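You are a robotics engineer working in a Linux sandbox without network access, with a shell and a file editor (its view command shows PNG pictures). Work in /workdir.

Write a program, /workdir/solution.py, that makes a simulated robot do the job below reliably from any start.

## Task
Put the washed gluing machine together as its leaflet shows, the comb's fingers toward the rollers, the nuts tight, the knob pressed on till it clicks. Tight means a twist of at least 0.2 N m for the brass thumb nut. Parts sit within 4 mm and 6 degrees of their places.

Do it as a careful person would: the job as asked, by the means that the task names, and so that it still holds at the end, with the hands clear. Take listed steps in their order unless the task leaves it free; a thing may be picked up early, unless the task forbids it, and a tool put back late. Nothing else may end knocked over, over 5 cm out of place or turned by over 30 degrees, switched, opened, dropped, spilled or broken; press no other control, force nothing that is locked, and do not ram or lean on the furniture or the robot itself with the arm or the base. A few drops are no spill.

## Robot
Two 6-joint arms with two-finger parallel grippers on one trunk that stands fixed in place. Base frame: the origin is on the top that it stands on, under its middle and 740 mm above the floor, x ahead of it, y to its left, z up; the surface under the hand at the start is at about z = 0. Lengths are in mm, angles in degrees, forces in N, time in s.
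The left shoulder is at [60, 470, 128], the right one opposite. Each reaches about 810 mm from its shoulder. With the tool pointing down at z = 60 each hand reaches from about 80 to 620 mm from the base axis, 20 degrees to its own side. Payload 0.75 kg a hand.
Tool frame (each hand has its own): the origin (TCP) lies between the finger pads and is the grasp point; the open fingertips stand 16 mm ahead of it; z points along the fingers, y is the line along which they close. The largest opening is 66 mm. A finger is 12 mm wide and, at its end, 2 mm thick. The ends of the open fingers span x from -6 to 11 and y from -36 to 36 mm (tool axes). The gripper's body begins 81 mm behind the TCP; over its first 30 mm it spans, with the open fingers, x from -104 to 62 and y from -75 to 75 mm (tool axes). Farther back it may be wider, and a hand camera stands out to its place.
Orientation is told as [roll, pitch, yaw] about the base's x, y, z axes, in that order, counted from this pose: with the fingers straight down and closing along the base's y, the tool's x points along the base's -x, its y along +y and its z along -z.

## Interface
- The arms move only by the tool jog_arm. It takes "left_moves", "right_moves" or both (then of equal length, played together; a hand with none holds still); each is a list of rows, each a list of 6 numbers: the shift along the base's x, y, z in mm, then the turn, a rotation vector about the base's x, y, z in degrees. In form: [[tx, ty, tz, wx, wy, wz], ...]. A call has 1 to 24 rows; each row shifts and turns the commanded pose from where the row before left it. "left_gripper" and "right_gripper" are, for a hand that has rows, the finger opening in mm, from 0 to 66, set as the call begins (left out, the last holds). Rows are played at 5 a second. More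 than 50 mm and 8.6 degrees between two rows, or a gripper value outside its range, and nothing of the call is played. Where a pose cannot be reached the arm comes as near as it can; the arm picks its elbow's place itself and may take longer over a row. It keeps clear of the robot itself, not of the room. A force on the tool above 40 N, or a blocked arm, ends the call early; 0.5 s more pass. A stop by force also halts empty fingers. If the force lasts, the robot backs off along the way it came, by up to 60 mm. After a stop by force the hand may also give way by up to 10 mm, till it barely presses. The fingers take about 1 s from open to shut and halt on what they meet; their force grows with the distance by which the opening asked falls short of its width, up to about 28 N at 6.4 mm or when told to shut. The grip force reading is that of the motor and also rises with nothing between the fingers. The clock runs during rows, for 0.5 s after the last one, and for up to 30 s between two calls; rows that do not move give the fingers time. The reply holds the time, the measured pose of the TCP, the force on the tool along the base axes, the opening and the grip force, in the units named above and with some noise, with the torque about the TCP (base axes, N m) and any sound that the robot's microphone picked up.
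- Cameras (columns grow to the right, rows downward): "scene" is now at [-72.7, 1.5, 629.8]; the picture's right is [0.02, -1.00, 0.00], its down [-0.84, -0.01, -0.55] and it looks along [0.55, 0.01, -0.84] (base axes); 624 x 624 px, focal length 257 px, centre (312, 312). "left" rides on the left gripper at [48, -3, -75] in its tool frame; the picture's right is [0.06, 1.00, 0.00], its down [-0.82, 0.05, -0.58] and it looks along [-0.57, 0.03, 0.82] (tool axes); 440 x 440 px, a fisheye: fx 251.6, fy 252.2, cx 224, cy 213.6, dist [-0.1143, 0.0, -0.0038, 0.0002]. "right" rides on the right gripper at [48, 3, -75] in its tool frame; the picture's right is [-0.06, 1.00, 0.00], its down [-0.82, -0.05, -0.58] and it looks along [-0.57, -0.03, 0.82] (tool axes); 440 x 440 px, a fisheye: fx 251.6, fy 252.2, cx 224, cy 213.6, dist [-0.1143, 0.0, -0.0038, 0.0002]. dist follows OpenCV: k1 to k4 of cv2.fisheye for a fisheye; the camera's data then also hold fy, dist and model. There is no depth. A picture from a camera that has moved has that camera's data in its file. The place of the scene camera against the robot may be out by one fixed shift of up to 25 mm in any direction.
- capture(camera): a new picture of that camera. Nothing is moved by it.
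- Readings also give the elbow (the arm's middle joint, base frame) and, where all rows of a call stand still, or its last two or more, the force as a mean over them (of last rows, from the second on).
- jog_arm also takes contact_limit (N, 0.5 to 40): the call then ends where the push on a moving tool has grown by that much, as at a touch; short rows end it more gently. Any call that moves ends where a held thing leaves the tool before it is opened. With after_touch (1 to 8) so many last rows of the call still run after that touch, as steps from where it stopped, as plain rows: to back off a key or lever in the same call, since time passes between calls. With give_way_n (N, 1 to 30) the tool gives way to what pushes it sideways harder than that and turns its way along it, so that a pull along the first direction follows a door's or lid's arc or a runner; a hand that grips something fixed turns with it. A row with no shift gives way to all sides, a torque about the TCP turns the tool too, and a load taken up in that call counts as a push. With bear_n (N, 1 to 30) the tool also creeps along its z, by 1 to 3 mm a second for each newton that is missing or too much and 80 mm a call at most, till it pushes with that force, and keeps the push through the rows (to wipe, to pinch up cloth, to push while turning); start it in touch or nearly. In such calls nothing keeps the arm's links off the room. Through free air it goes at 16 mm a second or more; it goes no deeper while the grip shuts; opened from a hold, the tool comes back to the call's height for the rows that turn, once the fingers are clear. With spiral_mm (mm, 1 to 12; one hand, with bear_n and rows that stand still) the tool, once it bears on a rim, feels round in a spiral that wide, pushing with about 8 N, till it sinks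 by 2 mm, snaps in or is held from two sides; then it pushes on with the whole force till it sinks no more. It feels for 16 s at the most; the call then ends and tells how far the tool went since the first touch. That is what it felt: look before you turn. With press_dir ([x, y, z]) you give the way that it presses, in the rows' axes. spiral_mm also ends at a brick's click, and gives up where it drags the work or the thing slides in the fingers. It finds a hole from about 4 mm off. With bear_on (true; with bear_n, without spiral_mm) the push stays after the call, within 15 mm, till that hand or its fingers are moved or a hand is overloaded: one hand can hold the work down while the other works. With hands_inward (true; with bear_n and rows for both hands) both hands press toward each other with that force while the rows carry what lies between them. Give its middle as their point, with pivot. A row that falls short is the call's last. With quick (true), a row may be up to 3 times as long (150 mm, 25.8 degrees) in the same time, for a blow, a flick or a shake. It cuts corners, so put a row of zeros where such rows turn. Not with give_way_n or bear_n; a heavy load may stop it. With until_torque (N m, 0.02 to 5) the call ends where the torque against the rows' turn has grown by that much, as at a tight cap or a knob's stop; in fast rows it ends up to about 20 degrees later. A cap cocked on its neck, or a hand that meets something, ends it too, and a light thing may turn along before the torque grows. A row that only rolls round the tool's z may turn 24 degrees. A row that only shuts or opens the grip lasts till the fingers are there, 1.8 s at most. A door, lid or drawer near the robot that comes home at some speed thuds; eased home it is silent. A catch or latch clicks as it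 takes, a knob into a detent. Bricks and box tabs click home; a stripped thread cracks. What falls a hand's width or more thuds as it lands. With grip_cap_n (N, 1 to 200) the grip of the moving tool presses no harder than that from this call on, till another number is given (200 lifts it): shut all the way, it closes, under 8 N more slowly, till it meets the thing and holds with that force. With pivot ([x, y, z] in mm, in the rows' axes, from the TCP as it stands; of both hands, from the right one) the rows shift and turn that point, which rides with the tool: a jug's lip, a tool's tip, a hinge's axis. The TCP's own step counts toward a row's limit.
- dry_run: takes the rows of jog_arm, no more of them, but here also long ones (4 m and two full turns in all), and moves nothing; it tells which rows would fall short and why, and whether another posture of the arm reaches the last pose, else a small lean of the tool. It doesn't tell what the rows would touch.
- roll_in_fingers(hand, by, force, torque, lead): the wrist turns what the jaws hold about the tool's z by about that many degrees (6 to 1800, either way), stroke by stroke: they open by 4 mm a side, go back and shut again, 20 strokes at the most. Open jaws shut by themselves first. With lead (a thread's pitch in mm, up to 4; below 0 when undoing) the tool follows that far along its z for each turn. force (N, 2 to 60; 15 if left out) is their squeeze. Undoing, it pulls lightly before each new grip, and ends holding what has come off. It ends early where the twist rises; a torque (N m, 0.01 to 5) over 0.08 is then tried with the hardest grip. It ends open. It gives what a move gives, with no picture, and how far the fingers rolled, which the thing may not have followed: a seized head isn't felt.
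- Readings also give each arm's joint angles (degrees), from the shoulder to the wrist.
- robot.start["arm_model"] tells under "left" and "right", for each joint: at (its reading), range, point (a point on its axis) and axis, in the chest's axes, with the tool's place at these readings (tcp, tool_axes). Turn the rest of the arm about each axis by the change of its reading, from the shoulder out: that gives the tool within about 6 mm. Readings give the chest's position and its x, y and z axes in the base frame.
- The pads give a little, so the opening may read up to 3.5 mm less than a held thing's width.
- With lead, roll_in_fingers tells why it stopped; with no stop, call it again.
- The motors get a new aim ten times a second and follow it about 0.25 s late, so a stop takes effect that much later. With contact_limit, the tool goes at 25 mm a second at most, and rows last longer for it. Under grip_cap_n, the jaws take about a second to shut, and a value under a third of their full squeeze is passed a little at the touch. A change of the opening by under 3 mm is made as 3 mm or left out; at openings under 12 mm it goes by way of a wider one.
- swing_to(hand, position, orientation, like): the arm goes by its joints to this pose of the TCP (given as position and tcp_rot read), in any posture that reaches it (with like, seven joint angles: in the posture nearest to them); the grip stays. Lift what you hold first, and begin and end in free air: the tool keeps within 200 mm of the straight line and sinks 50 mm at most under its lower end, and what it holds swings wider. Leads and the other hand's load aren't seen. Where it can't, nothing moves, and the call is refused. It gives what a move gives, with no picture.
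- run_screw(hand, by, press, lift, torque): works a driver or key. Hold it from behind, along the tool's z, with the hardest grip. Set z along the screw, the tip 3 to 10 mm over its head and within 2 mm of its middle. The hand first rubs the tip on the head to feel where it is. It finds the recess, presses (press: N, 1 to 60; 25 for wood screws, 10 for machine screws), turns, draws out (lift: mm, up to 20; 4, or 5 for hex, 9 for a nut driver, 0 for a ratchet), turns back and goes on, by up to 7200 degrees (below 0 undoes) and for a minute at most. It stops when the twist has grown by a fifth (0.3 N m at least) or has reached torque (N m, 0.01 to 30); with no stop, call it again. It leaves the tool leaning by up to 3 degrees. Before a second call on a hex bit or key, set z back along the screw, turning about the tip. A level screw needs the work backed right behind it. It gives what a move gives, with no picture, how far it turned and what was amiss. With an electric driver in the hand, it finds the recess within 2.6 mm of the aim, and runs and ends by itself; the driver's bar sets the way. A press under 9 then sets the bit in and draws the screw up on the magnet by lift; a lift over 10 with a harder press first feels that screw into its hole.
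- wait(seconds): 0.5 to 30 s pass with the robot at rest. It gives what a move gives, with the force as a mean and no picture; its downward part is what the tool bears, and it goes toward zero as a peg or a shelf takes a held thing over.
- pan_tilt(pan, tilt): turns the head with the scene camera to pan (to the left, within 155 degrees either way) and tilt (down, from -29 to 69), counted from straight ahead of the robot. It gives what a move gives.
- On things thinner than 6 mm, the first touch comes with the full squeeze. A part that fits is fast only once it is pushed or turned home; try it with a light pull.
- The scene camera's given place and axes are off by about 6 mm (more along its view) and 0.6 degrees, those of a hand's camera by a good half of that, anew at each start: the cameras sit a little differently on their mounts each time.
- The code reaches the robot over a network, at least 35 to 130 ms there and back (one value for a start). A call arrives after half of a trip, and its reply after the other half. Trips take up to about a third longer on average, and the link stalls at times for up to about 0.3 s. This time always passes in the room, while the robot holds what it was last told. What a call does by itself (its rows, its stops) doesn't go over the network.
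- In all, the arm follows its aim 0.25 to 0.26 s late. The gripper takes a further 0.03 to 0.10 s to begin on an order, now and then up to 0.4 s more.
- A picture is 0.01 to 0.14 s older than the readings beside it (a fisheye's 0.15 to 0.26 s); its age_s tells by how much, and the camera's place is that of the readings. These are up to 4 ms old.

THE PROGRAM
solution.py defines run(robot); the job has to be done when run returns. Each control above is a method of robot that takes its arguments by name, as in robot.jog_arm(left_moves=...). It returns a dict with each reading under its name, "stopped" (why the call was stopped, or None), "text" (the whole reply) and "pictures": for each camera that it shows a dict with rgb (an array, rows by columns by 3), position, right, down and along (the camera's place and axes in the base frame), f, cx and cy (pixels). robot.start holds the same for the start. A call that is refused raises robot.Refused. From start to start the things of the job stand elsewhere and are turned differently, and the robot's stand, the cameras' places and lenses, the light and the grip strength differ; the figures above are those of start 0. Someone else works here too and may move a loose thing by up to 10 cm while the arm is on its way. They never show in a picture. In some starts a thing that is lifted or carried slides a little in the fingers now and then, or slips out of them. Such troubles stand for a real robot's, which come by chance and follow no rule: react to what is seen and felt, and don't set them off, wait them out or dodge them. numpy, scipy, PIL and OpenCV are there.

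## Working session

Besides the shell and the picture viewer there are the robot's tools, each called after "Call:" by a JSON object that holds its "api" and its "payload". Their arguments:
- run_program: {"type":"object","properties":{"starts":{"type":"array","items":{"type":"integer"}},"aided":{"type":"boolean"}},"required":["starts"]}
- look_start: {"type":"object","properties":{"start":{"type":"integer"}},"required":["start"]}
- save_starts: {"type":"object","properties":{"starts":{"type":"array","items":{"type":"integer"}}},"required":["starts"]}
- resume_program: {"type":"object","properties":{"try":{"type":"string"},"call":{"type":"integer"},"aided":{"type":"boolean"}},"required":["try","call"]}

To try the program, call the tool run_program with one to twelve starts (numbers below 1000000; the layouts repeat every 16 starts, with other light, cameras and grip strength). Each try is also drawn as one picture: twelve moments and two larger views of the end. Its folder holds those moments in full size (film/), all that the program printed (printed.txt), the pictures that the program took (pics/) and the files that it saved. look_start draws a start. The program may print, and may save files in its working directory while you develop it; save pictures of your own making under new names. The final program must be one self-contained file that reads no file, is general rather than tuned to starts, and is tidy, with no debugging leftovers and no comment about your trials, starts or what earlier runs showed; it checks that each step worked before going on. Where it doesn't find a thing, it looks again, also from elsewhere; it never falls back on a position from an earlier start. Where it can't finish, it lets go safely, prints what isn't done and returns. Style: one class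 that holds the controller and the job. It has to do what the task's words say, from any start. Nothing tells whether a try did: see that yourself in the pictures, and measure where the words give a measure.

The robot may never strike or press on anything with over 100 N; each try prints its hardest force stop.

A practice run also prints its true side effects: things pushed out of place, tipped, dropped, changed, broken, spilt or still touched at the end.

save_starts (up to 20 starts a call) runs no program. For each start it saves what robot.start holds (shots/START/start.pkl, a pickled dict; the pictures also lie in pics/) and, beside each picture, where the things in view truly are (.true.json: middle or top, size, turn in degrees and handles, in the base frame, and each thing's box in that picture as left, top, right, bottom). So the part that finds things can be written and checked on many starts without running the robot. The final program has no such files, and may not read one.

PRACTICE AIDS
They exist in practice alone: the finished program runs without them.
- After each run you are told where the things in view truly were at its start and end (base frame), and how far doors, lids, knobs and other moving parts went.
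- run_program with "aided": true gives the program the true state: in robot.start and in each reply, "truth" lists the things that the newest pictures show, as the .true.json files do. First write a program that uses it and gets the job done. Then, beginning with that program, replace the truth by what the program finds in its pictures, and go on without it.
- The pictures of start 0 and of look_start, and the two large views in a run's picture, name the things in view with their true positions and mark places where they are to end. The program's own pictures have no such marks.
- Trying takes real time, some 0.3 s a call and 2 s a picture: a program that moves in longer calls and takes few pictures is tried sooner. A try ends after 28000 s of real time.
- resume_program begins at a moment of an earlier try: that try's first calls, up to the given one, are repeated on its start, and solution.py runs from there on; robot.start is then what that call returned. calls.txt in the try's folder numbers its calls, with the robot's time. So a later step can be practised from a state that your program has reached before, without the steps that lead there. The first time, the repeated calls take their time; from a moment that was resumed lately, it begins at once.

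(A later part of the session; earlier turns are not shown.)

```bash
cd /workdir; cat src/60_handle.py
```

```text
    # ------------------------------------------------------------------ taking and leaving parts

    def refit(self, view, kind, place):
        """The exact pose of a part that should lie here."""
        fit = fit_edges(view, kind.shape, place, rest_doubt(view, kind, place, 3, 4, 3), self.standing())
        self.note('refit', fit.score, between(place, fit.pose))
        if fit.score < 0.4:
            raise Setback(f"the {kind.name} does not lie where it was seen")
        return nearest(kind, fit.pose, place)

    def forget(self, kind, point):
        self.loose = [part for part in self.loose if part.kind is not kind or norm(part.pose[:3, 3] - point) > 20]

    def give_up_on(self, part):
        """Drop a sighting that led nowhere, so that the part is looked for anew."""
        self.focus = part.pose[:3, 3]
        self.failures.append(self.focus)
        self.fallen.add(part.kind.name)
        self.forget(part.kind, self.focus)

    def grab(self, arm, kind, place):
        """With the open hand near a part, close in on it by sight, grip it and lift it."""
        grasp = arm.hold.grasp
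        goal = righted(kind, place) @ inverse(grasp)
        self.glide(arm, backed(goal, arm.hold.clear + 4))
        for within in (1.4, 1.4, 2, 3):
            self.line_up(arm, backed(goal, arm.hold.clear), TIP, -goal[:3, 2], 0.9)
            place = self.refit(self.look(arm), kind, place)
            goal = righted(kind, place) @ inverse(grasp)
            if norm(np.cross(carry(goal, TIP) - carry(self.tool(arm), TIP), goal[:3, 2])) < within:
                break
        else:
            raise Setback(f"the fingers do not line up with the {kind.name}")
        for least in (0, 1.5):
            depth = between(self.tool(arm), goal)[:3] @ goal[:3, 2]
            if depth > least:
                self.shift(arm, depth * goal[:3, 2], contact_limit=25)
        found = inverse(self.tool(arm)) @ goal @ grasp
        self.note('miss', between(found, grasp))
        self.fingers(arm, 0)
        self.note('gap', self.gap(arm), self.reading[arm.hand + '_grasp_force'])
        if not arm.width - 4.5 < self.gap(arm) < arm.width + 2:
            raise Setback(f"the fingers did not close on the {kind.name}")
        self.forget(kind, place[:3, 3])
        arm.held, arm.grasp = kind, pose(found[0, 3] - grasp[0, 3], 0, found[2, 3] - grasp[2, 3]) @ grasp
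        self.shift(arm, 60 * Z, 8)
        if not self.watch(arm):
            raise Setback(f"the {kind.name} is not seen in the fingers")
        return place

    def take(self, part, plan):
        """Pick a part up as planned and give the arm; None if a close look shows that it lies otherwise."""
        kind, planned = part.kind, nearest(part.kind, part.pose, plan.pick @ plan.hold.grasp)
        arm = next(arm for arm in self.arms if arm.hand == plan.hand)
        self.worker, self.focus = arm, part.pose[:3, 3]
        arm.hold, arm.width, arm.origin = plan.hold, plan.hold.width, planned
        try:
            self.travel(arm, backed(plan.pick, 50), min(arm.width + plan.spare, 66))
            view = self.look(arm)
            places = [nearest(kind, fit.pose @ pose(yaw=yaw), planned) for fit in self.scan(view, self.focus, 70)
                      if fit.kind is kind for yaw in (0, 180 * (kind in ENDED))]
            self.note('scan', [between(planned, p) for p in places[::2]])
            place = next((place for place in places if gap_between(kind, planned, place) < 16), planned)
            if place is planned and not any(other is part for other in self.loose):
                return None
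            arm.origin = self.grab(arm, kind, self.refit(view, kind, place))
        except Setback:
            self.tried.append(plan.pick)
            self.give_up_on(part)
            raise
        return arm

    def watch(self, arm):
        """Look, and find how the part sits in the fingers.  Gives whether it is seen there."""
        view = self.look(arm)
        before = arm.grasp  #dev
        arm.grasp, fit = fit_held(view, arm.held, arm.grasp, arm.width, self.standing())
        self.note('hold %.2f %d' % (fit.score, fit.length), between(before, arm.grasp), 'frame %.2f %d' % (view.fit.score, view.fit.length))
        return fit.score > 0.35

    def carried(self, arm):
        return self.tool(arm) @ arm.grasp

    def let_go(self, arm, spare=6, height=45, aside=0):
        """Open the fingers a little and draw them off upward; wider still, lest they drag a light part up."""
        self.fingers(arm, arm.width + spare)
        arm.held, closing = None, self.tool(arm)[:3, 1]
        up = unit(Z - closing[2] * closing) if abs(closing[2]) > 0.3 else Z
        self.shift(arm, 6 * up + aside)
        self.shift(arm, (height - 6) * up, 8, gap=arm.width + max(spare, 14 * (arm.width < 28)))

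    def set_down(self, arm, place):
        """Leave the part on the table, to be taken anew."""
        kind = arm.held
        self.travel(arm, lifted(place, 45) @ inverse(arm.grasp))
        self.watch(arm)
        self.glide(arm, lifted(place, 12) @ inverse(arm.grasp))
        self.shift(arm, Z * (place[2, 3] - self.carried(arm)[2, 3] - 3), 3)
        self.note('set', between(place, self.carried(arm)))
        self.focus = np.r_[self.carried(arm)[:2, 3], place[2, 3]]
        self.let_go(arm)
        self.loose.append(Record(kind=kind, pose=rigid(place[:3, :3], self.focus), quality=1.1, shown=1, scale=1))
        self.scan(self.look(arm), self.focus, 70)

    def trust(self, part):
        return part.quality - 0.3 * sum(norm(part.pose[:3, 3] - point) < 20 for point in self.failures)

    def candidates(self, kind):
        """The most trustworthy sightings of a kind, as many as there are such parts still to fit."""
        left = kind.count - sum(step.kind is kind for step in self.fitted)
        return sorted((part for part in self.loose if part.kind is kind), key=self.trust, reverse=True)[:left]

    def find_end(self, kind):
        """Look at the knob or the brass roller so that its ends, which differ little, can be told apart."""
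        distance, turn, pitch, shown = (150, 90, -20, bore_shown) if kind is KNOB else (240, 0, 0, stub_shown)
        for part in self.candidates(kind):
            self.focus, best, surety = part.pose[:3, 3], None, 0
            yaw = (heading_of(part.pose) + turn + 90) % 180 - 90
            for arm, back in itertools.product(self.by_distance(self.focus), (0, 180)):
                view = self.look_at(arm, self.focus, distance, yaw + back, pitch)
                fits = [fit for fit in self.scan(view, self.focus, 70) if fit.kind is kind] if view else []
                if fits and abs(lead := shown(view, fits[0].pose)) > surety:
                    best, surety = fits[0], abs(lead)
                    best.pose = best.pose @ pose(yaw=180 * (lead < 0))
                    self.note('END', lead, best.pose[:3, 1])
                if surety > 0.25 or view and not fits:
                    break
            if best:
                self.loose = [other for other in self.loose if other.kind is not kind] + [best]
                return
            self.give_up_on(part)
        raise Setback(f"the ends of the {kind.name} are not seen")

    def choose(self, kind, goal):
        """The part of a kind that is best brought to a goal, and the plan for its first move."""
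        parts = self.candidates(kind)
        for spare in (12, 6):
            starts = [make_site(kind, righted(kind, part.pose), spare, self.terrain(part)) for part in parts]
            for planner, enough in ((plan_direct, DETOUR + 10), (plan_route, np.inf), (plan_shunt, np.inf)):
                plans = [planner(start, goal) for start in starts]
                for part, plan in sorted(zip(parts, plans), key=lambda pair: pair[1].cost):
                    if plan.cost < enough:
                        plan.spare = spare
                        return part, plan
        for part in parts:
            self.give_up_on(part)
        raise Setback(f"no {kind.name} is seen within reach")

    def fetch(self, step):
        """Get the part for a step into a hand in a hold that suits its seat.  Gives the arm."""
        kind = step.kind
        for _ in range(7):
            if kind in ENDED:
                self.find_end(kind)
            heights = (np.array((step.gate + 10, step.hover)) - step.room) * step.back[2]
            goal = make_site(kind, lifted(self.machine() @ step.seat, step.room), 5, self.terrain(),
                             step.lean, heights, step.room - step.drop)
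            part, plan = self.choose(kind, goal)
            self.note('PLAN', kind.name, plan.hand, plan.cost, plan.end is goal, part.pose[:3, 3], 'tool z', plan.pick[:3, 2], 'x', plan.pick[:3, 0])
            arm = self.take(part, plan)
            if arm and plan.end is goal:
                arm.seat = nearest(kind, step.seat, inverse(self.machine()) @ plan.place)
                arm.stance = plan.place @ inverse(plan.hold.grasp)
                return arm
            if arm:
                self.set_down(arm, plan.place)
            elif kind in self.missing():
                self.search(kind)
        raise Setback(f"the {kind.name} cannot be got into a good hold")

    # ------------------------------------------------------------------ putting parts in

    def shortfall(self, step, place):
        """By how much the highest corner of a part in this pose stands off its seat."""
        place, cloud = inverse(self.machine()) @ place, step.kind.cloud
        return ((carry(place, cloud) - carry(nearest(step.kind, step.seat, place), cloud)) @ step.back).max()

    def over(self, arm, step, height, offset=0):
        """The tool's pose with the part this far short of its seat."""
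        place = moved(arm.seat, np.r_[height * step.back + offset, 0, 0, 0])
        return self.machine() @ place @ inverse(arm.grasp)

    def check_hold(self, arm):
        if norm(between(arm.hold.grasp, arm.grasp)[3:]) > 13:
            raise Setback(f"the {arm.held.name} has swung round in the fingers")

    def approach(self, arm, step):
        """Carry the part to a little short of its gate."""
        self.check_hold(arm)
        self.focus = (self.machine() @ step.seat)[:3, 3]
        self.travel(arm, self.over(arm, step, step.hover))
        self.watch(arm)
        self.check_hold(arm)
        self.glide(arm, self.over(arm, step, step.gate + 9))
        self.watch(arm)

    def peck(self, arm, step, offset):
        """Line the part up just short of its gates and try it.  Gives whether it passed."""
        self.check_hold(arm)
        foot = carry(arm.grasp, (step.kind.cloud @ arm.seat[2, :3]).min() * arm.seat[2, :3])
        self.line_up(arm, self.over(arm, step, step.gate + 4.5, offset), foot, Z)
        way = np.zeros(3)
        for gate in step.gates:
            goal = self.over(arm, step, max(gate - 8, -3))
            stroke = (carry(goal, foot) - carry(self.tool(arm), foot)) * Z
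            self.shift(arm, stroke, 3.5)
            way -= stroke
            for rubbed in (False, True):
                self.watch(arm)
                self.note('PECK', rubbed, offset, between(self.machine() @ arm.seat, self.carried(arm)), 'short', self.shortfall(step, self.carried(arm)) - gate, self.reading[arm.hand + '_contact_force'])
                if self.shortfall(step, self.carried(arm)) < gate - step.past:
                    break
                if rubbed or not step.rub:
                    self.shift(arm, way, 8)
                    return False
                self.rub(arm)
        return True

    def rub(self, arm):
        """Work the hand to and fro, so that a part that has caught on an edge slides off it."""
        out = unit((self.tool(arm)[:3, 3] - SHOULDERS[arm.hand]) * (1, 1, 0))
        soft = math.sin(math.radians(min(arm.aim[2], 90))) ** 2  # a stretched arm is stiff along its length
        self.trace(arm, np.outer((3, 6, 7, 4, 1, -2, -5, -7, -7, -4, -1, 2, 5, 6, 3, 0), soft * out)
                   + np.outer((2, 4, 5, 5, 5, 4, 2, 0, -2, -4, -5, -5, -4, -2, 0, 0), np.cross(Z, out)))

    def insert(self, arm, step):
        """Get the part past its gates, by trying it at spots round where it is seen to go."""
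        for k in range(14):
            turn = step.misses % 22 * (k > 0)
            if self.peck(arm, step, 0.55 * math.sqrt(max(turn - 1, 0)) * spin(2, 137.5 * turn) @ Y):
                return
            step.misses += 1
        raise Setback(f"the {step.kind.name} does not go in")

    def lower(self, arm, step):
        """Bring the part home from its gate."""
        for attempt in range(4):
            short = self.shortfall(step, self.carried(arm)) - step.drop
            if short < step.slack + min(attempt, 2):
                return
            if attempt < 2:
                self.shift(arm, -Z * (short + (0 if step.drop else 2)), 6)
            elif attempt == 2:
                self.rub(arm)
            self.watch(arm)
            self.note('LOW', between(self.machine() @ arm.seat, self.carried(arm)), 'short', self.shortfall(step, self.carried(arm)), self.reading[arm.hand + '_contact_force'])
        raise Setback(f"the {step.kind.name} does not go home")

    def put_in(self, arm, step):
        """Leave a part in its seat."""
        self.insert(arm, step)
        self.lower(arm, step)
        if step.nudge.any():
            self.shift(arm, step.nudge)
        self.let_go(arm, aside=-0.7 * step.nudge)

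    def mount(self, arm, step):
        """Bring the held part to its seat.  If it leaves the hand there, it counts as on until it is looked at."""
        finish = self.start_nut if step.kind is NUT else self.start_knob if step.kind is KNOB else self.put_in
        arrived = False
        try:
            self.approach(arm, step)
            arrived = True
            finish(arm, step)
        except Setback:
            self.tried += [arm.stance] * (arm.held is not None)
            raise
        finally:
            self.fitted += [step] * (arrived and arm.held is None)

    def locate(self, step, enough):
        """The pose of the last part and how far it is off.  Unless a view shows it near enough to its place,
        the middle one of three views counts.  It may not be there at all."""
        arm, found = self.worker, []
        stances = [None] * (max(step.kind.plan) < 100) + [(210, 0, -15), (170, 60, -25), (170, -60, -25)]
        for stance in stances[:3]:
            view = self.look_at(arm, (self.machine() @ step.seat)[:3, 3], *stance) if stance else self.look(arm)
            place = self.machine() @ arm.seat
            if view and (seen := fit_seated(view, step, place, self.standing()[:-1])) is not None:
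                miss = between(place, seen)
                found.append((seen, max(norm(miss[:3]), 0.8 * norm(miss[3:]), abs(self.shortfall(step, seen)))))
                self.note('CHECK', between(place, seen), self.shortfall(step, seen))
                if found[-1][1] < enough:
                    return found[-1]
        if not found:
            self.fitted.pop()
            self.fallen.add(step.kind.name)
            raise Setback(f"the {step.kind.name} is not seen in its place")
        return sorted(found, key=lambda pair: pair[1])[(len(found) - 1) // 2]

    def inspect(self, step):
        """See that the last part sits well in its place; if not, take it out and put it in again."""
        arm, (found, error) = self.worker, self.locate(step, 3.2)
        if error < 4:
            return
        self.fitted.pop()
        try:
            self.travel(arm, backed(found @ inverse(arm.hold.grasp), 50), min(arm.width + 8, 66))
            self.grab(arm, step.kind, self.refit(self.look(arm), step.kind, found))
        finally:
            self.fitted += [step] * (arm.held is None)
        self.mount(arm, step)
        raise Setback(f"the {step.kind.name} sat badly and was put in anew")

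    # ------------------------------------------------------------------ the nuts

    def wrist_twist(self, arm):
        """The torque that the last joint works against, clockwise from above."""
        return -forward(arm.hand, self.motors(arm))[:3, 2] @ self.reading[arm.hand + "_moment"]

    def stroke(self, arm):
        """Turn a nut on quickly, as far as the wrist goes.  Gives whether it turned freely."""
        self.roll(arm, STROKE, until_torque=0.15, halts=("torque", "left the tool"))
        return not self.reading["stopped"]

    def draw_up(self, arm, enough):
        """Turn a nut on in small steps.  Gives the highest twist that lasted for two of them."""
        twists, peak = [self.wrist_twist(arm)], 0
        while arm.aim[5] < STROKE + 8 and len(twists) < 16 and peak < enough:
            self.roll(arm, arm.aim[5] + 5, halts=("left the tool",))
            twists.append(self.wrist_twist(arm))
            peak = max(peak, np.mean(twists[-2:]))
            if norm(self.reading[arm.hand + "_contact_force"]) > 28:  # held off its middle, it pushes the hand aside
                break
        self.note('TWIST', enough, np.array(twists))
        return peak

    def start_nut(self, arm, step):
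        """Put a nut on its stud and turn it into the thread."""
        self.insert(arm, step)
        arm.held = None
        self.stroke(arm)
        self.let_go(arm, 16, 18)

    def regrip(self, arm, step):
        """Turn the wrist back above a nut, and take it anew, well clear of the cap bar."""
        def grip():
            upright = (pose(yaw=heading_of(self.tool(arm))) @ DOWN)[:3, :3]
            return rigid(upright, (self.machine() @ step.seat)[:3, 3] + 0.5 * Z - upright @ NUT_PAD)

        if gap_between(NUT, self.tool(arm), lifted(grip(), 18)) > 14:
            self.travel(arm, lifted(grip(), 50), arm.width + 16)
            self.look(arm)
            self.glide(arm, lifted(grip(), 20))
        self.roll(arm, -STROKE)
        self.look(arm)
        goal = grip()
        self.line_up(arm, lifted(goal, 8), NUT_PAD, Z, 1)
        self.shift(arm, Z * (goal[2, 3] - self.tool(arm)[2, 3]))
        self.fingers(arm, 0)
        if self.gap(arm) < 12:
            self.fitted.pop()
            self.fallen.add(NUT.name)
        if not arm.width - 4.5 < self.gap(arm) < arm.width + 2:
            raise Setback("the nut is not on its stud")

    def tighten(self, step):
        """Run a nut down in quick strokes until it resists, then draw it up slowly, measuring the twist."""
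        arm, idle, twists = self.worker, [0.1], [0]
        for _ in range(18):
            self.regrip(arm, step)
            if twists[-1] < TIGHT / 2 and self.stroke(arm):
                idle.append(self.wrist_twist(arm))
            else:
                friction = np.median(idle)
                self.note('IDLE', len(idle), friction)
                twists.append(self.draw_up(arm, friction + 1.45 * TIGHT) - friction)
            self.let_go(arm, 16, 18)
            if max(twists) > max(1.55 - 0.15 * sum(np.array(twists) > TIGHT), 1.05) * TIGHT:
                return self.shift(arm, 30 * Z, 8)
        raise Setback("the nut does not come tight")

    # ------------------------------------------------------------------ the knob

    def start_knob(self, arm, step):
        """Set the knob against the shaft's end and feel round for the bore."""
        self.clicked = False
        for k in range(5):
            self.check_hold(arm)
            offset = spin(1, 90 * k) @ Z * 1.5 * (k > 0)
            self.line_up(arm, self.over(arm, step, step.gate + 3, offset), carry(arm.grasp, 14 * Y), step.back)
            self.play(arm, [arm.aim] * 3, halts=("",), bear_n=12, spiral_mm=4, press_dir=(-step.back).tolist())
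            self.anchor(arm)
            self.watch(arm)
            miss = between(self.machine() @ arm.seat, self.carried(arm))[:3]
            self.note('FEEL', miss)
            if miss @ step.back < step.gate - 5 and norm(np.cross(miss, step.back)) < 4:
                return self.let_go(arm)
            self.shift(arm, step.back * (step.gate + 12 - miss @ step.back))
            self.watch(arm)
        raise Setback("the knob does not go on the shaft")

    def press_home(self, step):
        """Push on the knob's face with the shut fingertips, harder and harder until it clicks."""
        self.locate(step, np.inf)
        if self.clicked:
            return
        corner, face = np.array((8.7, 0, TIP[2])), (self.machine() @ step.seat)[:3, 3] + 14 * step.back
        site, options = Record(terrain=self.terrain(), heights=(0, 0), sink=0, twist=200), []
        for arm, lean, yaw in itertools.product(self.arms, (60, 50, 40, 30), (0, 15, -15)):
            turn = (pose(roll=lean, yaw=yaw) @ pose(yaw=-90) @ DOWN)[:3, :3]
            tool = rigid(turn, face + 14 * step.back - turn @ corner)
            options.append((stance_cost(arm.hand, tool, 0, site) - 1.1 * lean_cost(tool) + abs(yaw) / 5, arm, tool))
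        cost, arm, tool = min(options, key=lambda option: option[0])
        if cost == np.inf:
            raise Setback("there is no room to press the knob")
        self.note('PRESS', arm.hand, tool[:3, 2], cost)
        self.travel(arm, moved(tool, np.r_[15 * step.back, 0, 0, 0]), 20)
        self.look(arm)
        self.fingers(arm, 0)
        self.line_up(arm, tool, corner, step.back, 1)
        self.shift(arm, -17 * step.back, 4)
        touch = arm.aim
        for force in (8, 14, 19, 24, 28, 32):
            aim = touch + giving(arm.hand, self.motors(arm), corner, -force * step.back)
            self.play(arm, list(np.linspace(arm.aim, aim, 5)[1:]) + [aim] * 2)
            self.note('push', force, self.reading[arm.hand + '_contact_force'], carry(self.tool(arm), corner) - face, self.clicked)
            if self.clicked:
                break
        self.play(arm, list(np.linspace(arm.aim, touch, 8)[1:]))
        self.shift(arm, 30 * step.back, 8)
        if not self.clicked:
            raise Setback("the knob does not click")

    # ------------------------------------------------------------------ the job

    def missing(self):
        sure = [part for part in self.loose if self.trust(part) > 0.9] + self.fitted
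        return [kind for kind in KINDS if sum(part.kind is kind for part in sure) < kind.count]

    def search(self, kind):
        """Look for a part that is missing: where the work was, round that place, then all over the table."""
        for k in range(7):
            if k and kind not in self.missing():
                return
            point = (self.focus + spin(2, 150 * k) @ X * (110 * (k > 0))) * (1, 1, 0)
            for arm in self.by_distance(point):
                if view := self.look_at(arm, point, 260, 40 * (k % 3 - 1) * (k > 0)):
                    self.scan(view, point, 160)
                    break
        self.fallen.add(kind.name)
        self.survey(240, 60 * len(self.failures) % 180 - 60, self.missing())

    def free_hands(self):
        """After a setback: put back what a hand still holds, and draw the hands off the work."""
        for arm in self.arms:
            if arm.held:
                if arm.held is KNOB:
                    self.shift(arm, -20 * Y)
                depth = -self.clearance(carry(self.carried(arm), arm.held.cloud))
                self.shift(arm, Z * np.clip(depth + 20, 0, 150), 10)
                self.watch(arm)
                home = make_site(arm.held, arm.origin, 6, self.terrain())
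                self.set_down(arm, plan_return(arm.hand, arm.held, arm.grasp, arm.width + 6, home))
            elif not arm.parked:
                self.fingers(arm, np.clip(self.gap(arm) + 6, arm.width + 6, 66))
                depth = -self.clearance(carry(self.tool(arm), self.body(arm)))
                self.shift(arm, -np.clip(depth + 55, 0, 30) * self.tool(arm)[:3, 2], 8)

    def persist(self, action, kind=None):
        """Try an action until it works, clearing up and looking again after a setback.  Gives whether it did."""
        for attempt in range(10):
            try:
                if attempt:
                    self.free_hands()
                if attempt and kind:
                    self.search(kind)
                action()
                return True
            except (Setback, ValueError, IndexError, cv2.error) as setback:
                print(f"Setback: {setback}.")
                self.note('SETBACK', setback, self.where(setback))
        return False

    def do(self, number):
        """One step of the leaflet: put the part on, unless it is on already, and make sure of it."""
        step = STEPS[number]
        if len(self.fitted) == number:
            self.mount(self.fetch(step), step)
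        (self.tighten if step.kind is NUT else self.press_home if step.kind is KNOB else self.inspect)(step)

    def unload(self):
        """The last resort for a part that cannot be put back: lower it to what is beneath, and let go."""
        for arm in self.arms:
            if arm.held:
                lowest = carry(self.carried(arm), arm.held.cloud)[:, 2].min()
                self.shift(arm, -Z * min(lowest, 115), contact_limit=10, halts=("",))
                self.let_go(arm)

    def withdraw(self):
        for arm in sorted(self.arms, key=lambda arm: arm is not self.worker):
            self.park(arm)

    def assemble(self):
        """The whole job.  Gives the numbers of the steps that are not done."""
        undone = list(range(len(STEPS)))
        if not self.persist(self.get_bearings):
            return undone
        for number, step in enumerate(STEPS):
            if self.persist(functools.partial(self.do, number), step.kind):
                undone.remove(number)
            elif not self.persist(self.free_hands) or len(self.fitted) == number:
                break
        with contextlib.suppress(Setback):
            self.unload()
        self.persist(self.withdraw)
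        return undone


def run(robot):
    undone = Assembler(robot).assemble()
    for number in undone:
        print(f"Not done: step {number + 1}, the {STEPS[number].kind.name}.")
    if not undone:
        print("The gluing machine is put together.")
```

```bash
cd /workdir; cat src/50_control.py
```

```text
class Assembler:
    """The controller of both arms and the job that they do."""

    def __init__(self, robot):
        self.robot, self.reading = robot, robot.start
        self.arms = [Record(hand=hand, span=slice(3 + 18 * k, 21 + 18 * k), held=None, grasp=None, width=54,
                            slack=np.zeros(6), trim=np.zeros(6), parked=False)
                     for k, hand in enumerate(("right", "left"))]
        # What is unknown: the frame's x, y and yaw, then for each arm its joints' offsets, their
        # give under weight and its camera's place.
        self.errors = np.zeros(39)
        self.doubt = np.diag(np.square(np.r_[25, 25, 3, np.tile(
            (1, 1, 1, 3, 3, 3.5, 0, .3, .3, .4, .4, 0, .5, .5, .9, .3, .3, .3), 2)]))
        self.loose, self.fitted, self.failures, self.tried, self.fallen = [], [], [], [], set()
        self.seen, self.bare, self.pale, self.clutter = np.zeros((4, *MAP_SIZE), bool)
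        self.walls, self.worker, self.focus, self.clicked = None, None, np.zeros(3), False
        for arm in self.arms:
            arm.aim = self.motors(arm)
            arm.given = inverse(forward(arm.hand, arm.aim)) @ make_view(robot.start["pictures"][arm.hand]).pose

    # ------------------------------------------------------------------ where the arms are

    def motors(self, arm):
        read = self.reading
        return joints(arm.hand, pose(*read[arm.hand + "_position"], *read[arm.hand + "_tcp_rot"]) @ DOWN)

    def angles(self, arm):
        return flexed(self.motors(arm), self.errors[arm.span]) + arm.trim

    def tool(self, arm):
        return forward(arm.hand, self.angles(arm))

    def gap(self, arm):
        return self.reading[arm.hand + "_finger_gap"]

    def by_distance(self, point):
        return sorted(self.arms, key=lambda arm: norm(point - SHOULDERS[arm.hand]))

    def machine(self, errors=None):
        x, y, yaw = (self.errors if errors is None else errors)[:3]
        return pose(x, y, yaw=yaw)

    # ------------------------------------------------------------------ moving

    def play(self, arm, aims, gap=None, halts=(), **options):
        """Send the arm's motors through these joint aims, one to a row.  Any stop but the halts is a setback."""
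        aims = [confined(aim, AIM_RANGE) for aim in aims]
        if np.abs(np.diff([arm.aim] + aims, axis=0)).max() > 40:
            raise Setback(f"the {arm.hand} arm is at the end of its reach")
        if gap is not None:
            options[arm.hand + "_gripper"] = float(np.clip(gap, 0, 66))
        arm.parked = False
        while aims:
            batch = [arm.aim]
            while aims and len(batch) + len(more := list(in_rows(arm.hand, batch[-1], aims[0]))) <= 25:
                batch, aims = batch + more, aims[1:]
            rows = [between(forward(arm.hand, a), forward(arm.hand, b)).tolist() for a, b in zip(batch, batch[1:])]
            try:
                self.reading = self.robot.jog_arm(**{arm.hand + "_moves": rows}, **options)
            except self.robot.Refused as refusal:
                raise Setback(f"a move was refused: {refusal}") from refusal
            for aim in batch[1:]:
                arm.aim, arm.slack = aim, np.clip(arm.slack + aim - arm.aim, -FRICTION, FRICTION)
            self.note('TEXT', arm.aim - self.motors(arm), [t for t in self.reading["text"].split('\n') if 'row' in t or 'measured' in t]) if ('measured' in self.reading["text"] or 'out of reach' in self.reading["text"]) and not self.reading["stopped"] or np.abs(arm.aim - self.motors(arm)).max() > 6 and not self.reading["stopped"] else None
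            stopped = self.reading["stopped"] or ""
            self.clicked |= any(sound in str(self.reading.get("heard")) for sound in ("click", "snap"))
            self.note('SOUND', self.reading.get("heard")) if self.reading.get("heard") else None
            self.note('STOP', stopped[:90]) if stopped and 'torque' not in stopped else None
            if stopped or any(word in self.reading["text"] for word in ("pose is now the measured", "out of reach")):
                self.anchor(arm)
            if arm.held and gap is None and ("left the tool" in stopped or self.gap(arm) < 0.9 * arm.width - 4):
                kind, arm.held, self.focus = arm.held, None, self.carried(arm)[:3, 3]
                self.fallen.add(kind.name)
                raise Setback(f"the {kind.name} slipped out of the {arm.hand} hand")
            if "meet the robot's body" in self.reading["text"]:
                stopped = "it would meet the robot's body"
            if stopped and not any(halt in stopped for halt in halts):
                raise Setback(f"the {arm.hand} arm was halted: {stopped}")

    def anchor(self, arm):
        """After a stop the robot takes the measured pose for its command."""
        arm.aim, arm.slack = self.motors(arm), np.zeros(6)

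    def follow(self, arm, path, pace=30, rest=1, **options):
        """From free air, move through true joint angles at a pace in mm to a row, allowing for friction."""
        path = np.array([self.angles(arm), *path])
        dense = np.vstack([np.linspace(a, b, 12) for a, b in zip(path, path[1:])])
        tools = [forward(arm.hand, q) for q in dense]
        steps = np.array([between(a, b) for a, b in zip(tools, tools[1:])])
        effort = np.maximum(norm(steps[:, :3]) / pace, norm(steps[:, 3:]) / 6.5)
        effort = np.r_[0, np.cumsum(np.maximum(effort, np.abs(np.diff(dense, axis=0)).max(1) / 9))]
        count = int(effort[-1]) + 1 + 2 * (effort[-1] > 1.5)
        speed = np.minimum(np.minimum(np.arange(count), np.arange(count)[::-1]) / 3 + 1 / 3, 1)
        aims, last, slack = [], path[0], arm.slack
        stray = (arm.aim - arm.trim - self.motors(arm))[2]  # large for a stretched elbow, and fades as it bends
        for done in np.cumsum(speed) / speed.sum() * effort[-1]:
            q = np.array([np.interp(done, effort, column) for column in dense.T])
            last, slack = q, np.clip(slack + 4 * (q - last), -FRICTION, FRICTION)
            faded = (stray - np.clip(stray, -2, 2)) * max(1 - (arm.aim[2] - stray / 2) / max(q[2], 1), 0)
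            aims.append(q - path[0] + arm.aim - arm.slack + slack - faded * BENDING)
        self.play(arm, aims + aims[-1:] * rest, **options)

    def glide(self, arm, goal, pace=12, **options):
        """Move the tool along a straight line."""
        start = self.tool(arm)
        step = between(start, goal)
        shares = np.linspace(0, 1, int(norm(step[:3]) / 15) + 2)[1:]
        self.follow(arm, [joints(arm.hand, moved(start, step * share)) for share in shares], pace, **options)

    def trace(self, arm, offsets, **options):
        """Take the command, unturned, through these offsets from where it is."""
        command = forward(arm.hand, arm.aim)
        self.play(arm, [joints(arm.hand, rigid(command[:3, :3], command[:3, 3] + offset))
                        for offset in offsets], **options)

    def shift(self, arm, offset, pace=5, **options):
        count = int(norm(offset) / pace) + 1
        self.trace(arm, np.outer(np.arange(1, count + 1) / count, offset), **options)

    def line_up(self, arm, goal, point, back, within=0.6):
        """Bring a point of the tool to where a pose has it, ready to go on straight against 'back'.

        Each try comes in by the same loop, which takes up the joints' slack in the same way, so
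        that what it misses by can be made good in the next.
        """
        out = unit((goal[:3, 3] - SHOULDERS[arm.hand]) * (1, 1, 0))
        aside = 6 * np.cross(Z, out) - 7 * out
        loop = np.outer((12, 12, 12, 12, 8, 4, 0), back) + np.outer((0, 1, 1, 0, 0, 0, 0), aside)
        for attempt in range(5):
            miss = carry(goal, point) - carry(self.tool(arm), point)
            turn = between(self.tool(arm), goal)[3:]
            if attempt and norm(np.cross(miss, back)) < within + 0.1 * attempt and abs(miss @ back) < 2.5:
                break
            if norm(miss) > 25:
                raise Setback(f"the {arm.hand} arm does not get to where it is sent")
            command = forward(arm.hand, arm.aim)
            if attempt == 1 and norm(turn) > 0.7:
                swing = carry(moved(command, np.r_[0, 0, 0, turn]), point) - carry(command, point)
                command = moved(command, np.r_[-swing, turn])
            self.play(arm, [joints(arm.hand, moved(command, np.r_[miss + offset, 0, 0, 0])) for offset in loop])
        self.note('line_up', attempt, miss, turn)

    def roll(self, arm, angle, pace=22, **options):
        """Turn the last joint alone, to this angle."""
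        turn = angle - arm.aim[5]
        self.play(arm, list(np.linspace(arm.aim, np.r_[arm.aim[:5], angle], int(abs(turn) / pace) + 2)[1:]), **options)

    def fingers(self, arm, gap, **options):
        self.play(arm, [arm.aim] * 2, gap, **options)

    # ------------------------------------------------------------------ keeping clear

    def standing(self):
        """Shapes and poses of the frame and of what has been fitted to it."""
        return [(FRAME, self.machine())] + [(part.kind.shape, self.machine() @ part.seat) for part in self.fitted]

    def terrain(self, skip=None):
        """Height maps of all that stands on the table: with a tight, a fair and a wide margin."""
        heights = np.float32(14 * cv2.morphologyEx(np.uint8(self.clutter), cv2.MORPH_OPEN, np.ones((9, 9))))
        for shape, place in self.standing() + [(p.kind.shape, p.pose) for p in self.loose if p is not skip]:
            stamp(heights, shape, place)
        tight, fair, wide = (cv2.dilate(heights, disc(margin)) for margin in (2, 6, 12))
        bare = cv2.morphologyEx(np.uint8(self.bare), cv2.MORPH_CLOSE, np.ones((15, 15)))
        bare[:, int(self.machine()[1, 3] + SPAN - 40 - MAP_CORNER[1]):] = 0
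        space = cv2.distanceTransform(np.uint8(bare & (heights == 0) & (self.walls > 70)), cv2.DIST_L2, 5)
        return Record(tight=tight, fair=fair, wide=wide, walls=self.walls, space=space, tried=self.tried,
                      errors={arm.hand: self.errors[arm.span] for arm in self.arms})

    def clearance(self, points):
        """How far these points are above what stands near them."""
        return (points[:, 2] - below(self.terrain().wide, points)).min()

    def body(self, arm, gap=None):
        """Points of the gripper and of what it holds, in tool axes."""
        points = hand_points(self.gap(arm) if gap is None else gap)
        if arm.held:
            points = np.vstack((points, carry(arm.grasp, arm.held.cloud)))
        return points

    def find_way(self, arm, goal, gap=None):
        """A path of joint angles through free air to a pose, over whatever lies in between; or None."""
        def raised(q, height, radii=(0, 600)):
            tool = forward(arm.hand, q)
            tool = lifted(tool, max(height - carry(tool, points)[:, 2].min() - TIP[2], 0))
            *out, up = tool[:3, 3] - HAND * tool[:3, 2] - SHOULDERS[arm.hand]
            radius = min(np.clip(norm(out), *radii), math.sqrt(max(598 ** 2 - up ** 2, 1)))
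            tool[:2, 3] += np.array(out) * (radius / norm(out) - 1)
            return confined(joints(arm.hand, tool), JOINT_RANGE)

        def rooms(path, heights):
            return np.array([room(arm.hand, q, points, heights, terrain.walls) for a, b in zip(path, path[1:])
                             for q in np.linspace(a, b, int(np.abs(b - a).max() / 1.5) + 2)])

        terrain = self.terrain()
        points = np.vstack([self.body(arm, g) for g in {self.gap(arm), self.gap(arm) if gap is None else gap}])
        start, end = self.angles(arm), joints(arm.hand, goal)
        ends = [rooms((q, q), terrain.wide)[0] for q in (start, end)]
        best = np.inf, None
        for swing, share, radii, height in itertools.product(
                (0, 0.3), (1, 0.35), ((0, 600), (300, 460), (370, 370), (290, 290)), (0, 100, 170, 210, 260)):
            ahead = swing * (end - start) * (1, 0, 0, 0, 0, 1)
            path = [start, raised(start, share * height), raised(start + ahead, height, radii),
                    raised(end - ahead, height, radii), raised(end, share * height), end]
            lack = np.maximum(18 - rooms(path, terrain.wide), 0)
            if (cost := lack @ lack + height / 2) < best[0]:
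                margins = rooms(path, terrain.tight)
                if margins.min() >= min(0, margins[0] - 3):
                    best = cost, path[1:]
            if best[1] and lack.max() <= max(18 - min(ends), 0) < 12:
                break
        return best[1]

    def travel(self, arm, goal, gap=None, path=None):
        """Take the tool to a pose, with the other arm out of the way."""
        for other in self.arms:
            if other is not arm and goal is not PARKED[arm.hand]:
                self.park(other)
        path = path or self.find_way(arm, goal, gap)
        if path is None:
            raise Setback(f"no free way for the {arm.hand} arm")
        self.follow(arm, path, 24 if arm.held else 34, rest=2, gap=gap)
        arm.trim = np.zeros(6)

    def park(self, arm):
        if not arm.parked:
            self.travel(arm, PARKED[arm.hand])
            arm.parked = True

    # ------------------------------------------------------------------ looking

    def camera(self, arm, errors, motors):
        mount = arm.mount @ twist(errors[arm.span][12:])
        return forward(arm.hand, flexed(motors, errors[arm.span])) @ mount

    def look(self, arm, lost=False):
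        """A hand camera's view.  Where the frame shows in it, it also teaches the calibration."""
        mount = arm.mount @ twist(self.errors[arm.span][12:])
        view = make_view(self.robot.capture(camera=arm.hand)["pictures"][arm.hand], (mount, self.gap(arm)), arm.mat)
        motors = joints(arm.hand, view.pose @ inverse(arm.given))
        view.pose = self.camera(arm, self.errors, motors)
        view.motors = motors  #dev
        others = self.standing()[1:] + [(part.kind.shape, part.pose) for part in self.loose]
        if arm.held:
            others.append((arm.held.shape, view.pose @ inverse(mount) @ arm.grasp))

        def apparent(errors):
            return view.pose @ inverse(self.camera(arm, errors, motors)) @ self.machine(errors)

        machine = self.machine()
        slopes = np.zeros((6, len(self.errors)))
        for k in np.r_[0:3, arm.span]:
            slopes[:, k] = between(machine, apparent(self.errors + 0.01 * np.eye(len(self.errors))[k])) / 0.01
        jitter = slopes[:, arm.span][:, 12:] * (0.5, 0.5, 0.5, 0.12, 0.12, 0.12)
        doubt = slopes @ self.doubt @ slopes.T + jitter @ jitter.T
        fit = fit_edges(view, FRAME, machine, doubt, others, (9, 6, 4, 2.5))
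        if lost and fit.score < 0.6:
            fit = find_frame(view, machine, doubt)
        view.fit = fit  #dev
        view.sees_frame = fit.length > 60 and fit.score > 0.45
        if view.sees_frame:
            gain = self.doubt @ slopes.T @ np.linalg.inv(doubt)
            left = np.linalg.inv(fit.information / 2 + np.linalg.inv(doubt))
            self.errors = self.errors + gain @ between(machine, fit.pose)
            self.doubt = self.doubt - gain @ (doubt - left) @ gain.T
            view.pose = self.machine() @ inverse(fit.pose) @ view.pose
        view.machine = self.machine()
        view.tool = view.pose @ inverse(arm.mount @ twist(self.errors[arm.span][12:]))
        arm.trim = joints(arm.hand, view.tool) - flexed(motors, self.errors[arm.span])
        return view

    def look_at(self, arm, point, distance, yaw=0, pitch=0, lost=False):
        """View a point from about this distance, with the hand turned as nearly so as can be."""
        terrain, points = self.terrain(), self.body(arm, 66)
        sight = arm.mount[:3, 3] + distance * spin(1, -13)[:, 2]
        out = point - SHOULDERS[arm.hand]
        lean = np.r_[unit(out[:2]) @ spin(2, -90)[:2, :2].T, 0]
        for tilt, turn in sorted(itertools.product((0, 12, 24, 36, 48, -12, -24, -36), range(-180, 180, 30)),
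                                 key=lambda pair: abs(pair[0]) + abs(pair[1]) / 3):
            tool = twist(np.r_[0, 0, 0, lean * tilt]) @ pose(pitch=pitch, yaw=yaw + turn) @ DOWN
            tool[:3, 3] = point - tool[:3, :3] @ sight
            q = joints(arm.hand, tool)
            if in_range(q) and room(arm.hand, q, points, terrain.wide, terrain.walls) > 20:
                path = self.find_way(arm, tool, 66)
                if path is not None:
                    self.travel(arm, tool, 66, path)
                    return self.look(arm, lost)
        return None

    def chart(self, view, parts=None):
        """Note where a view shows the bare table, walls, and things other than these parts."""
        rows, columns = np.indices(np.array(MAP_SIZE) // 2) * 2 + 0.5
        points = np.stack((rows + MAP_CORNER[0], columns + MAP_CORNER[1], 0 * rows), -1)
        places, slant = project(view, points), norm(points - view.pose[:3, 3]) / view.pose[2, 3]

        def charted(mask, most=2.2):
            return np.kron(sample(mask, places) & (slant < most), np.ones((2, 2), bool))

        green = np.any([view.free & False] + blobs(view.tints == MAT, 400), 0)
        self.seen |= charted(view.tints > BURNT)
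        self.bare |= charted(green)
        self.pale |= charted(np.isin(view.tints, (PALE, DIM)))
        self.walls = wall_distance(self.pale & ~self.bare | ~self.seen, self.bare, self.machine())
        if parts is not None:
            known = np.any([silhouette(view, shape, place, 4) for shape, place in self.standing() + parts], 0)
            self.clutter &= ~charted(view.tints == MAT)
            self.clutter |= charted((view.tints > MAT) & ~known, 1.25)

    def scan(self, view, centre, radius, kinds=KINDS):
        """Bring the list of loose parts up to date round a place.  Gives what this view shows there."""
        def rank(part):
            return (part.quality - 0.7) * part.shown * math.sqrt(part.scale)

        middle_y = self.machine()[1, 3]
        view.walled = below(self.walls, on_level(view, np.indices(view.free.shape[::-1]).T, 0)) < 0
        known = [part for part in self.loose if norm(part.pose[:2, 3] - centre[:2]) < radius]
        fits = [fit for fit in find_parts(view, kinds, centre, radius, self.standing(), self.fallen, known)
                if on_table(carry(fit.pose, fit.kind.cloud), self.walls) and fit.pose[1, 3] < middle_y + SPAN]
        news = list(fits)
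        for part in list(self.loose):
            now = judge(view, part.kind, Record(pose=part.pose, score=0, length=0))
            rivals = [fit for fit in news if clash(fit, now, self.fallen) or fit.kind is part.kind
                      and norm(fit.pose[:3, 3] - part.pose[:3, 3]) < 0.5 * min(fit.kind.plan) + 10]
            gone = now.shown > 0.7 and now.inner < -0.35 and norm(part.pose[:2, 3] - centre[:2]) < radius
            if gone or any(rank(fit) > 0.8 * rank(part) for fit in rivals):
                self.loose = [other for other in self.loose if other is not part]
            else:
                news = [fit for fit in news if not any(fit is rival for rival in rivals)]
        self.loose += news
        self.chart(view, [(part.kind.shape, part.pose) for part in self.loose + fits])
        return fits

    def survey(self, distance=290, yaw=0, kinds=KINDS):
        """Look the table over for loose parts."""
        middle_y = self.machine()[1, 3]
        ticks = np.arange(0, 640, 30), np.arange(-600, middle_y + SPAN - 20, 30), 10.
        spots = np.stack(np.meshgrid(*ticks), -1).reshape(-1, 3)
        inward = np.abs(carry(inverse(self.machine()), spots)[:, :2]) - (60, 110)
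        spots = spots[[on_table(spot[None], self.walls) for spot in spots] & (inward > 0).any(1)]
        for arm in self.arms[::-1]:
            while True:
                mine = spots[(spots[:, 1] > middle_y + 60) == (arm.hand == "left")]
                crowd = (np.abs(mine[:, None] - spots) < (0.3 * distance, 0.5 * distance, 1)).all(2).sum(1)
                if not len(mine) or crowd.max() < 3:
                    break
                point = mine[crowd.argmax()]
                view = self.look_at(arm, point, distance, yaw)
                done = norm(spots - point) < 50
                if view:
                    self.scan(view, point, 0.75 * distance, kinds)
                    glare = np.any([~view.free] + blobs(view.tints == BURNT, 2500), 0)
                    clear = cv2.erode(np.uint8(~glare), disc(18)) & view.open
                    done |= (norm(spots - point) < 0.7 * distance) & (sample(clear, project(view, spots)) > 0)
                spots = spots[~done]

    def spot_frame(self):
        """Find the frame with the head's camera, turning the head if it isn't in sight."""
        picture = self.robot.start["pictures"]["scene"]
        for pan, tilt in ((0, 50), (25, 55), (-25, 55), (0, 35), (0, 65)):
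            view = make_view(picture)
            for red in blobs(cv2.dilate(np.uint8(view.tints == RED), disc(2)), 500)[:1]:
                guess = pose(*on_level(view, middle(red), 25)[:2])
                fit = find_frame(view, guess, spread((20, 20, 20, 1.5, 1.5, 6)))
                self.note('FRAME', fit.score, fit.length)
                if fit.score > 0.3:
                    self.errors[:2] = self.focus[:2] = fit.pose[:2, 3]
                    view.pose = self.machine() @ inverse(fit.pose) @ view.pose
                    return self.chart(view)
            self.robot.pan_tilt(pan=pan, tilt=tilt)
            picture = self.robot.capture(camera="scene")["pictures"]["scene"]
        raise Setback("the machine's frame is not seen")

    def get_bearings(self):
        """Find the frame and the free table, calibrate both arms on the frame, and look for the parts."""
        for arm in self.arms:
            view = make_view(self.robot.start["pictures"][arm.hand])
            arm.mat = view.mat
            arm.mount = fit_fingers(view, arm.given, self.robot.start[arm.hand + "_finger_gap"])
        if self.walls is None:
            self.spot_frame()
        for arm, side in zip(self.arms, (-1, 1)):
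            sightings = 0
            for distance, yaw, pitch, y in ((320, 0, 0, 30), (300, -70, -15, 20), (250, 30, 0, 80), (330, -60, -35, 0)):
                point = carry(self.machine(), np.array((0, side * y, 20)))
                if view := self.look_at(arm, point, distance, side * yaw, pitch, lost=True):
                    self.chart(view)
                    sightings += view.sees_frame
            if sightings < 2:
                raise Setback(f"the {arm.hand} hand does not see the frame")
        self.survey()
```

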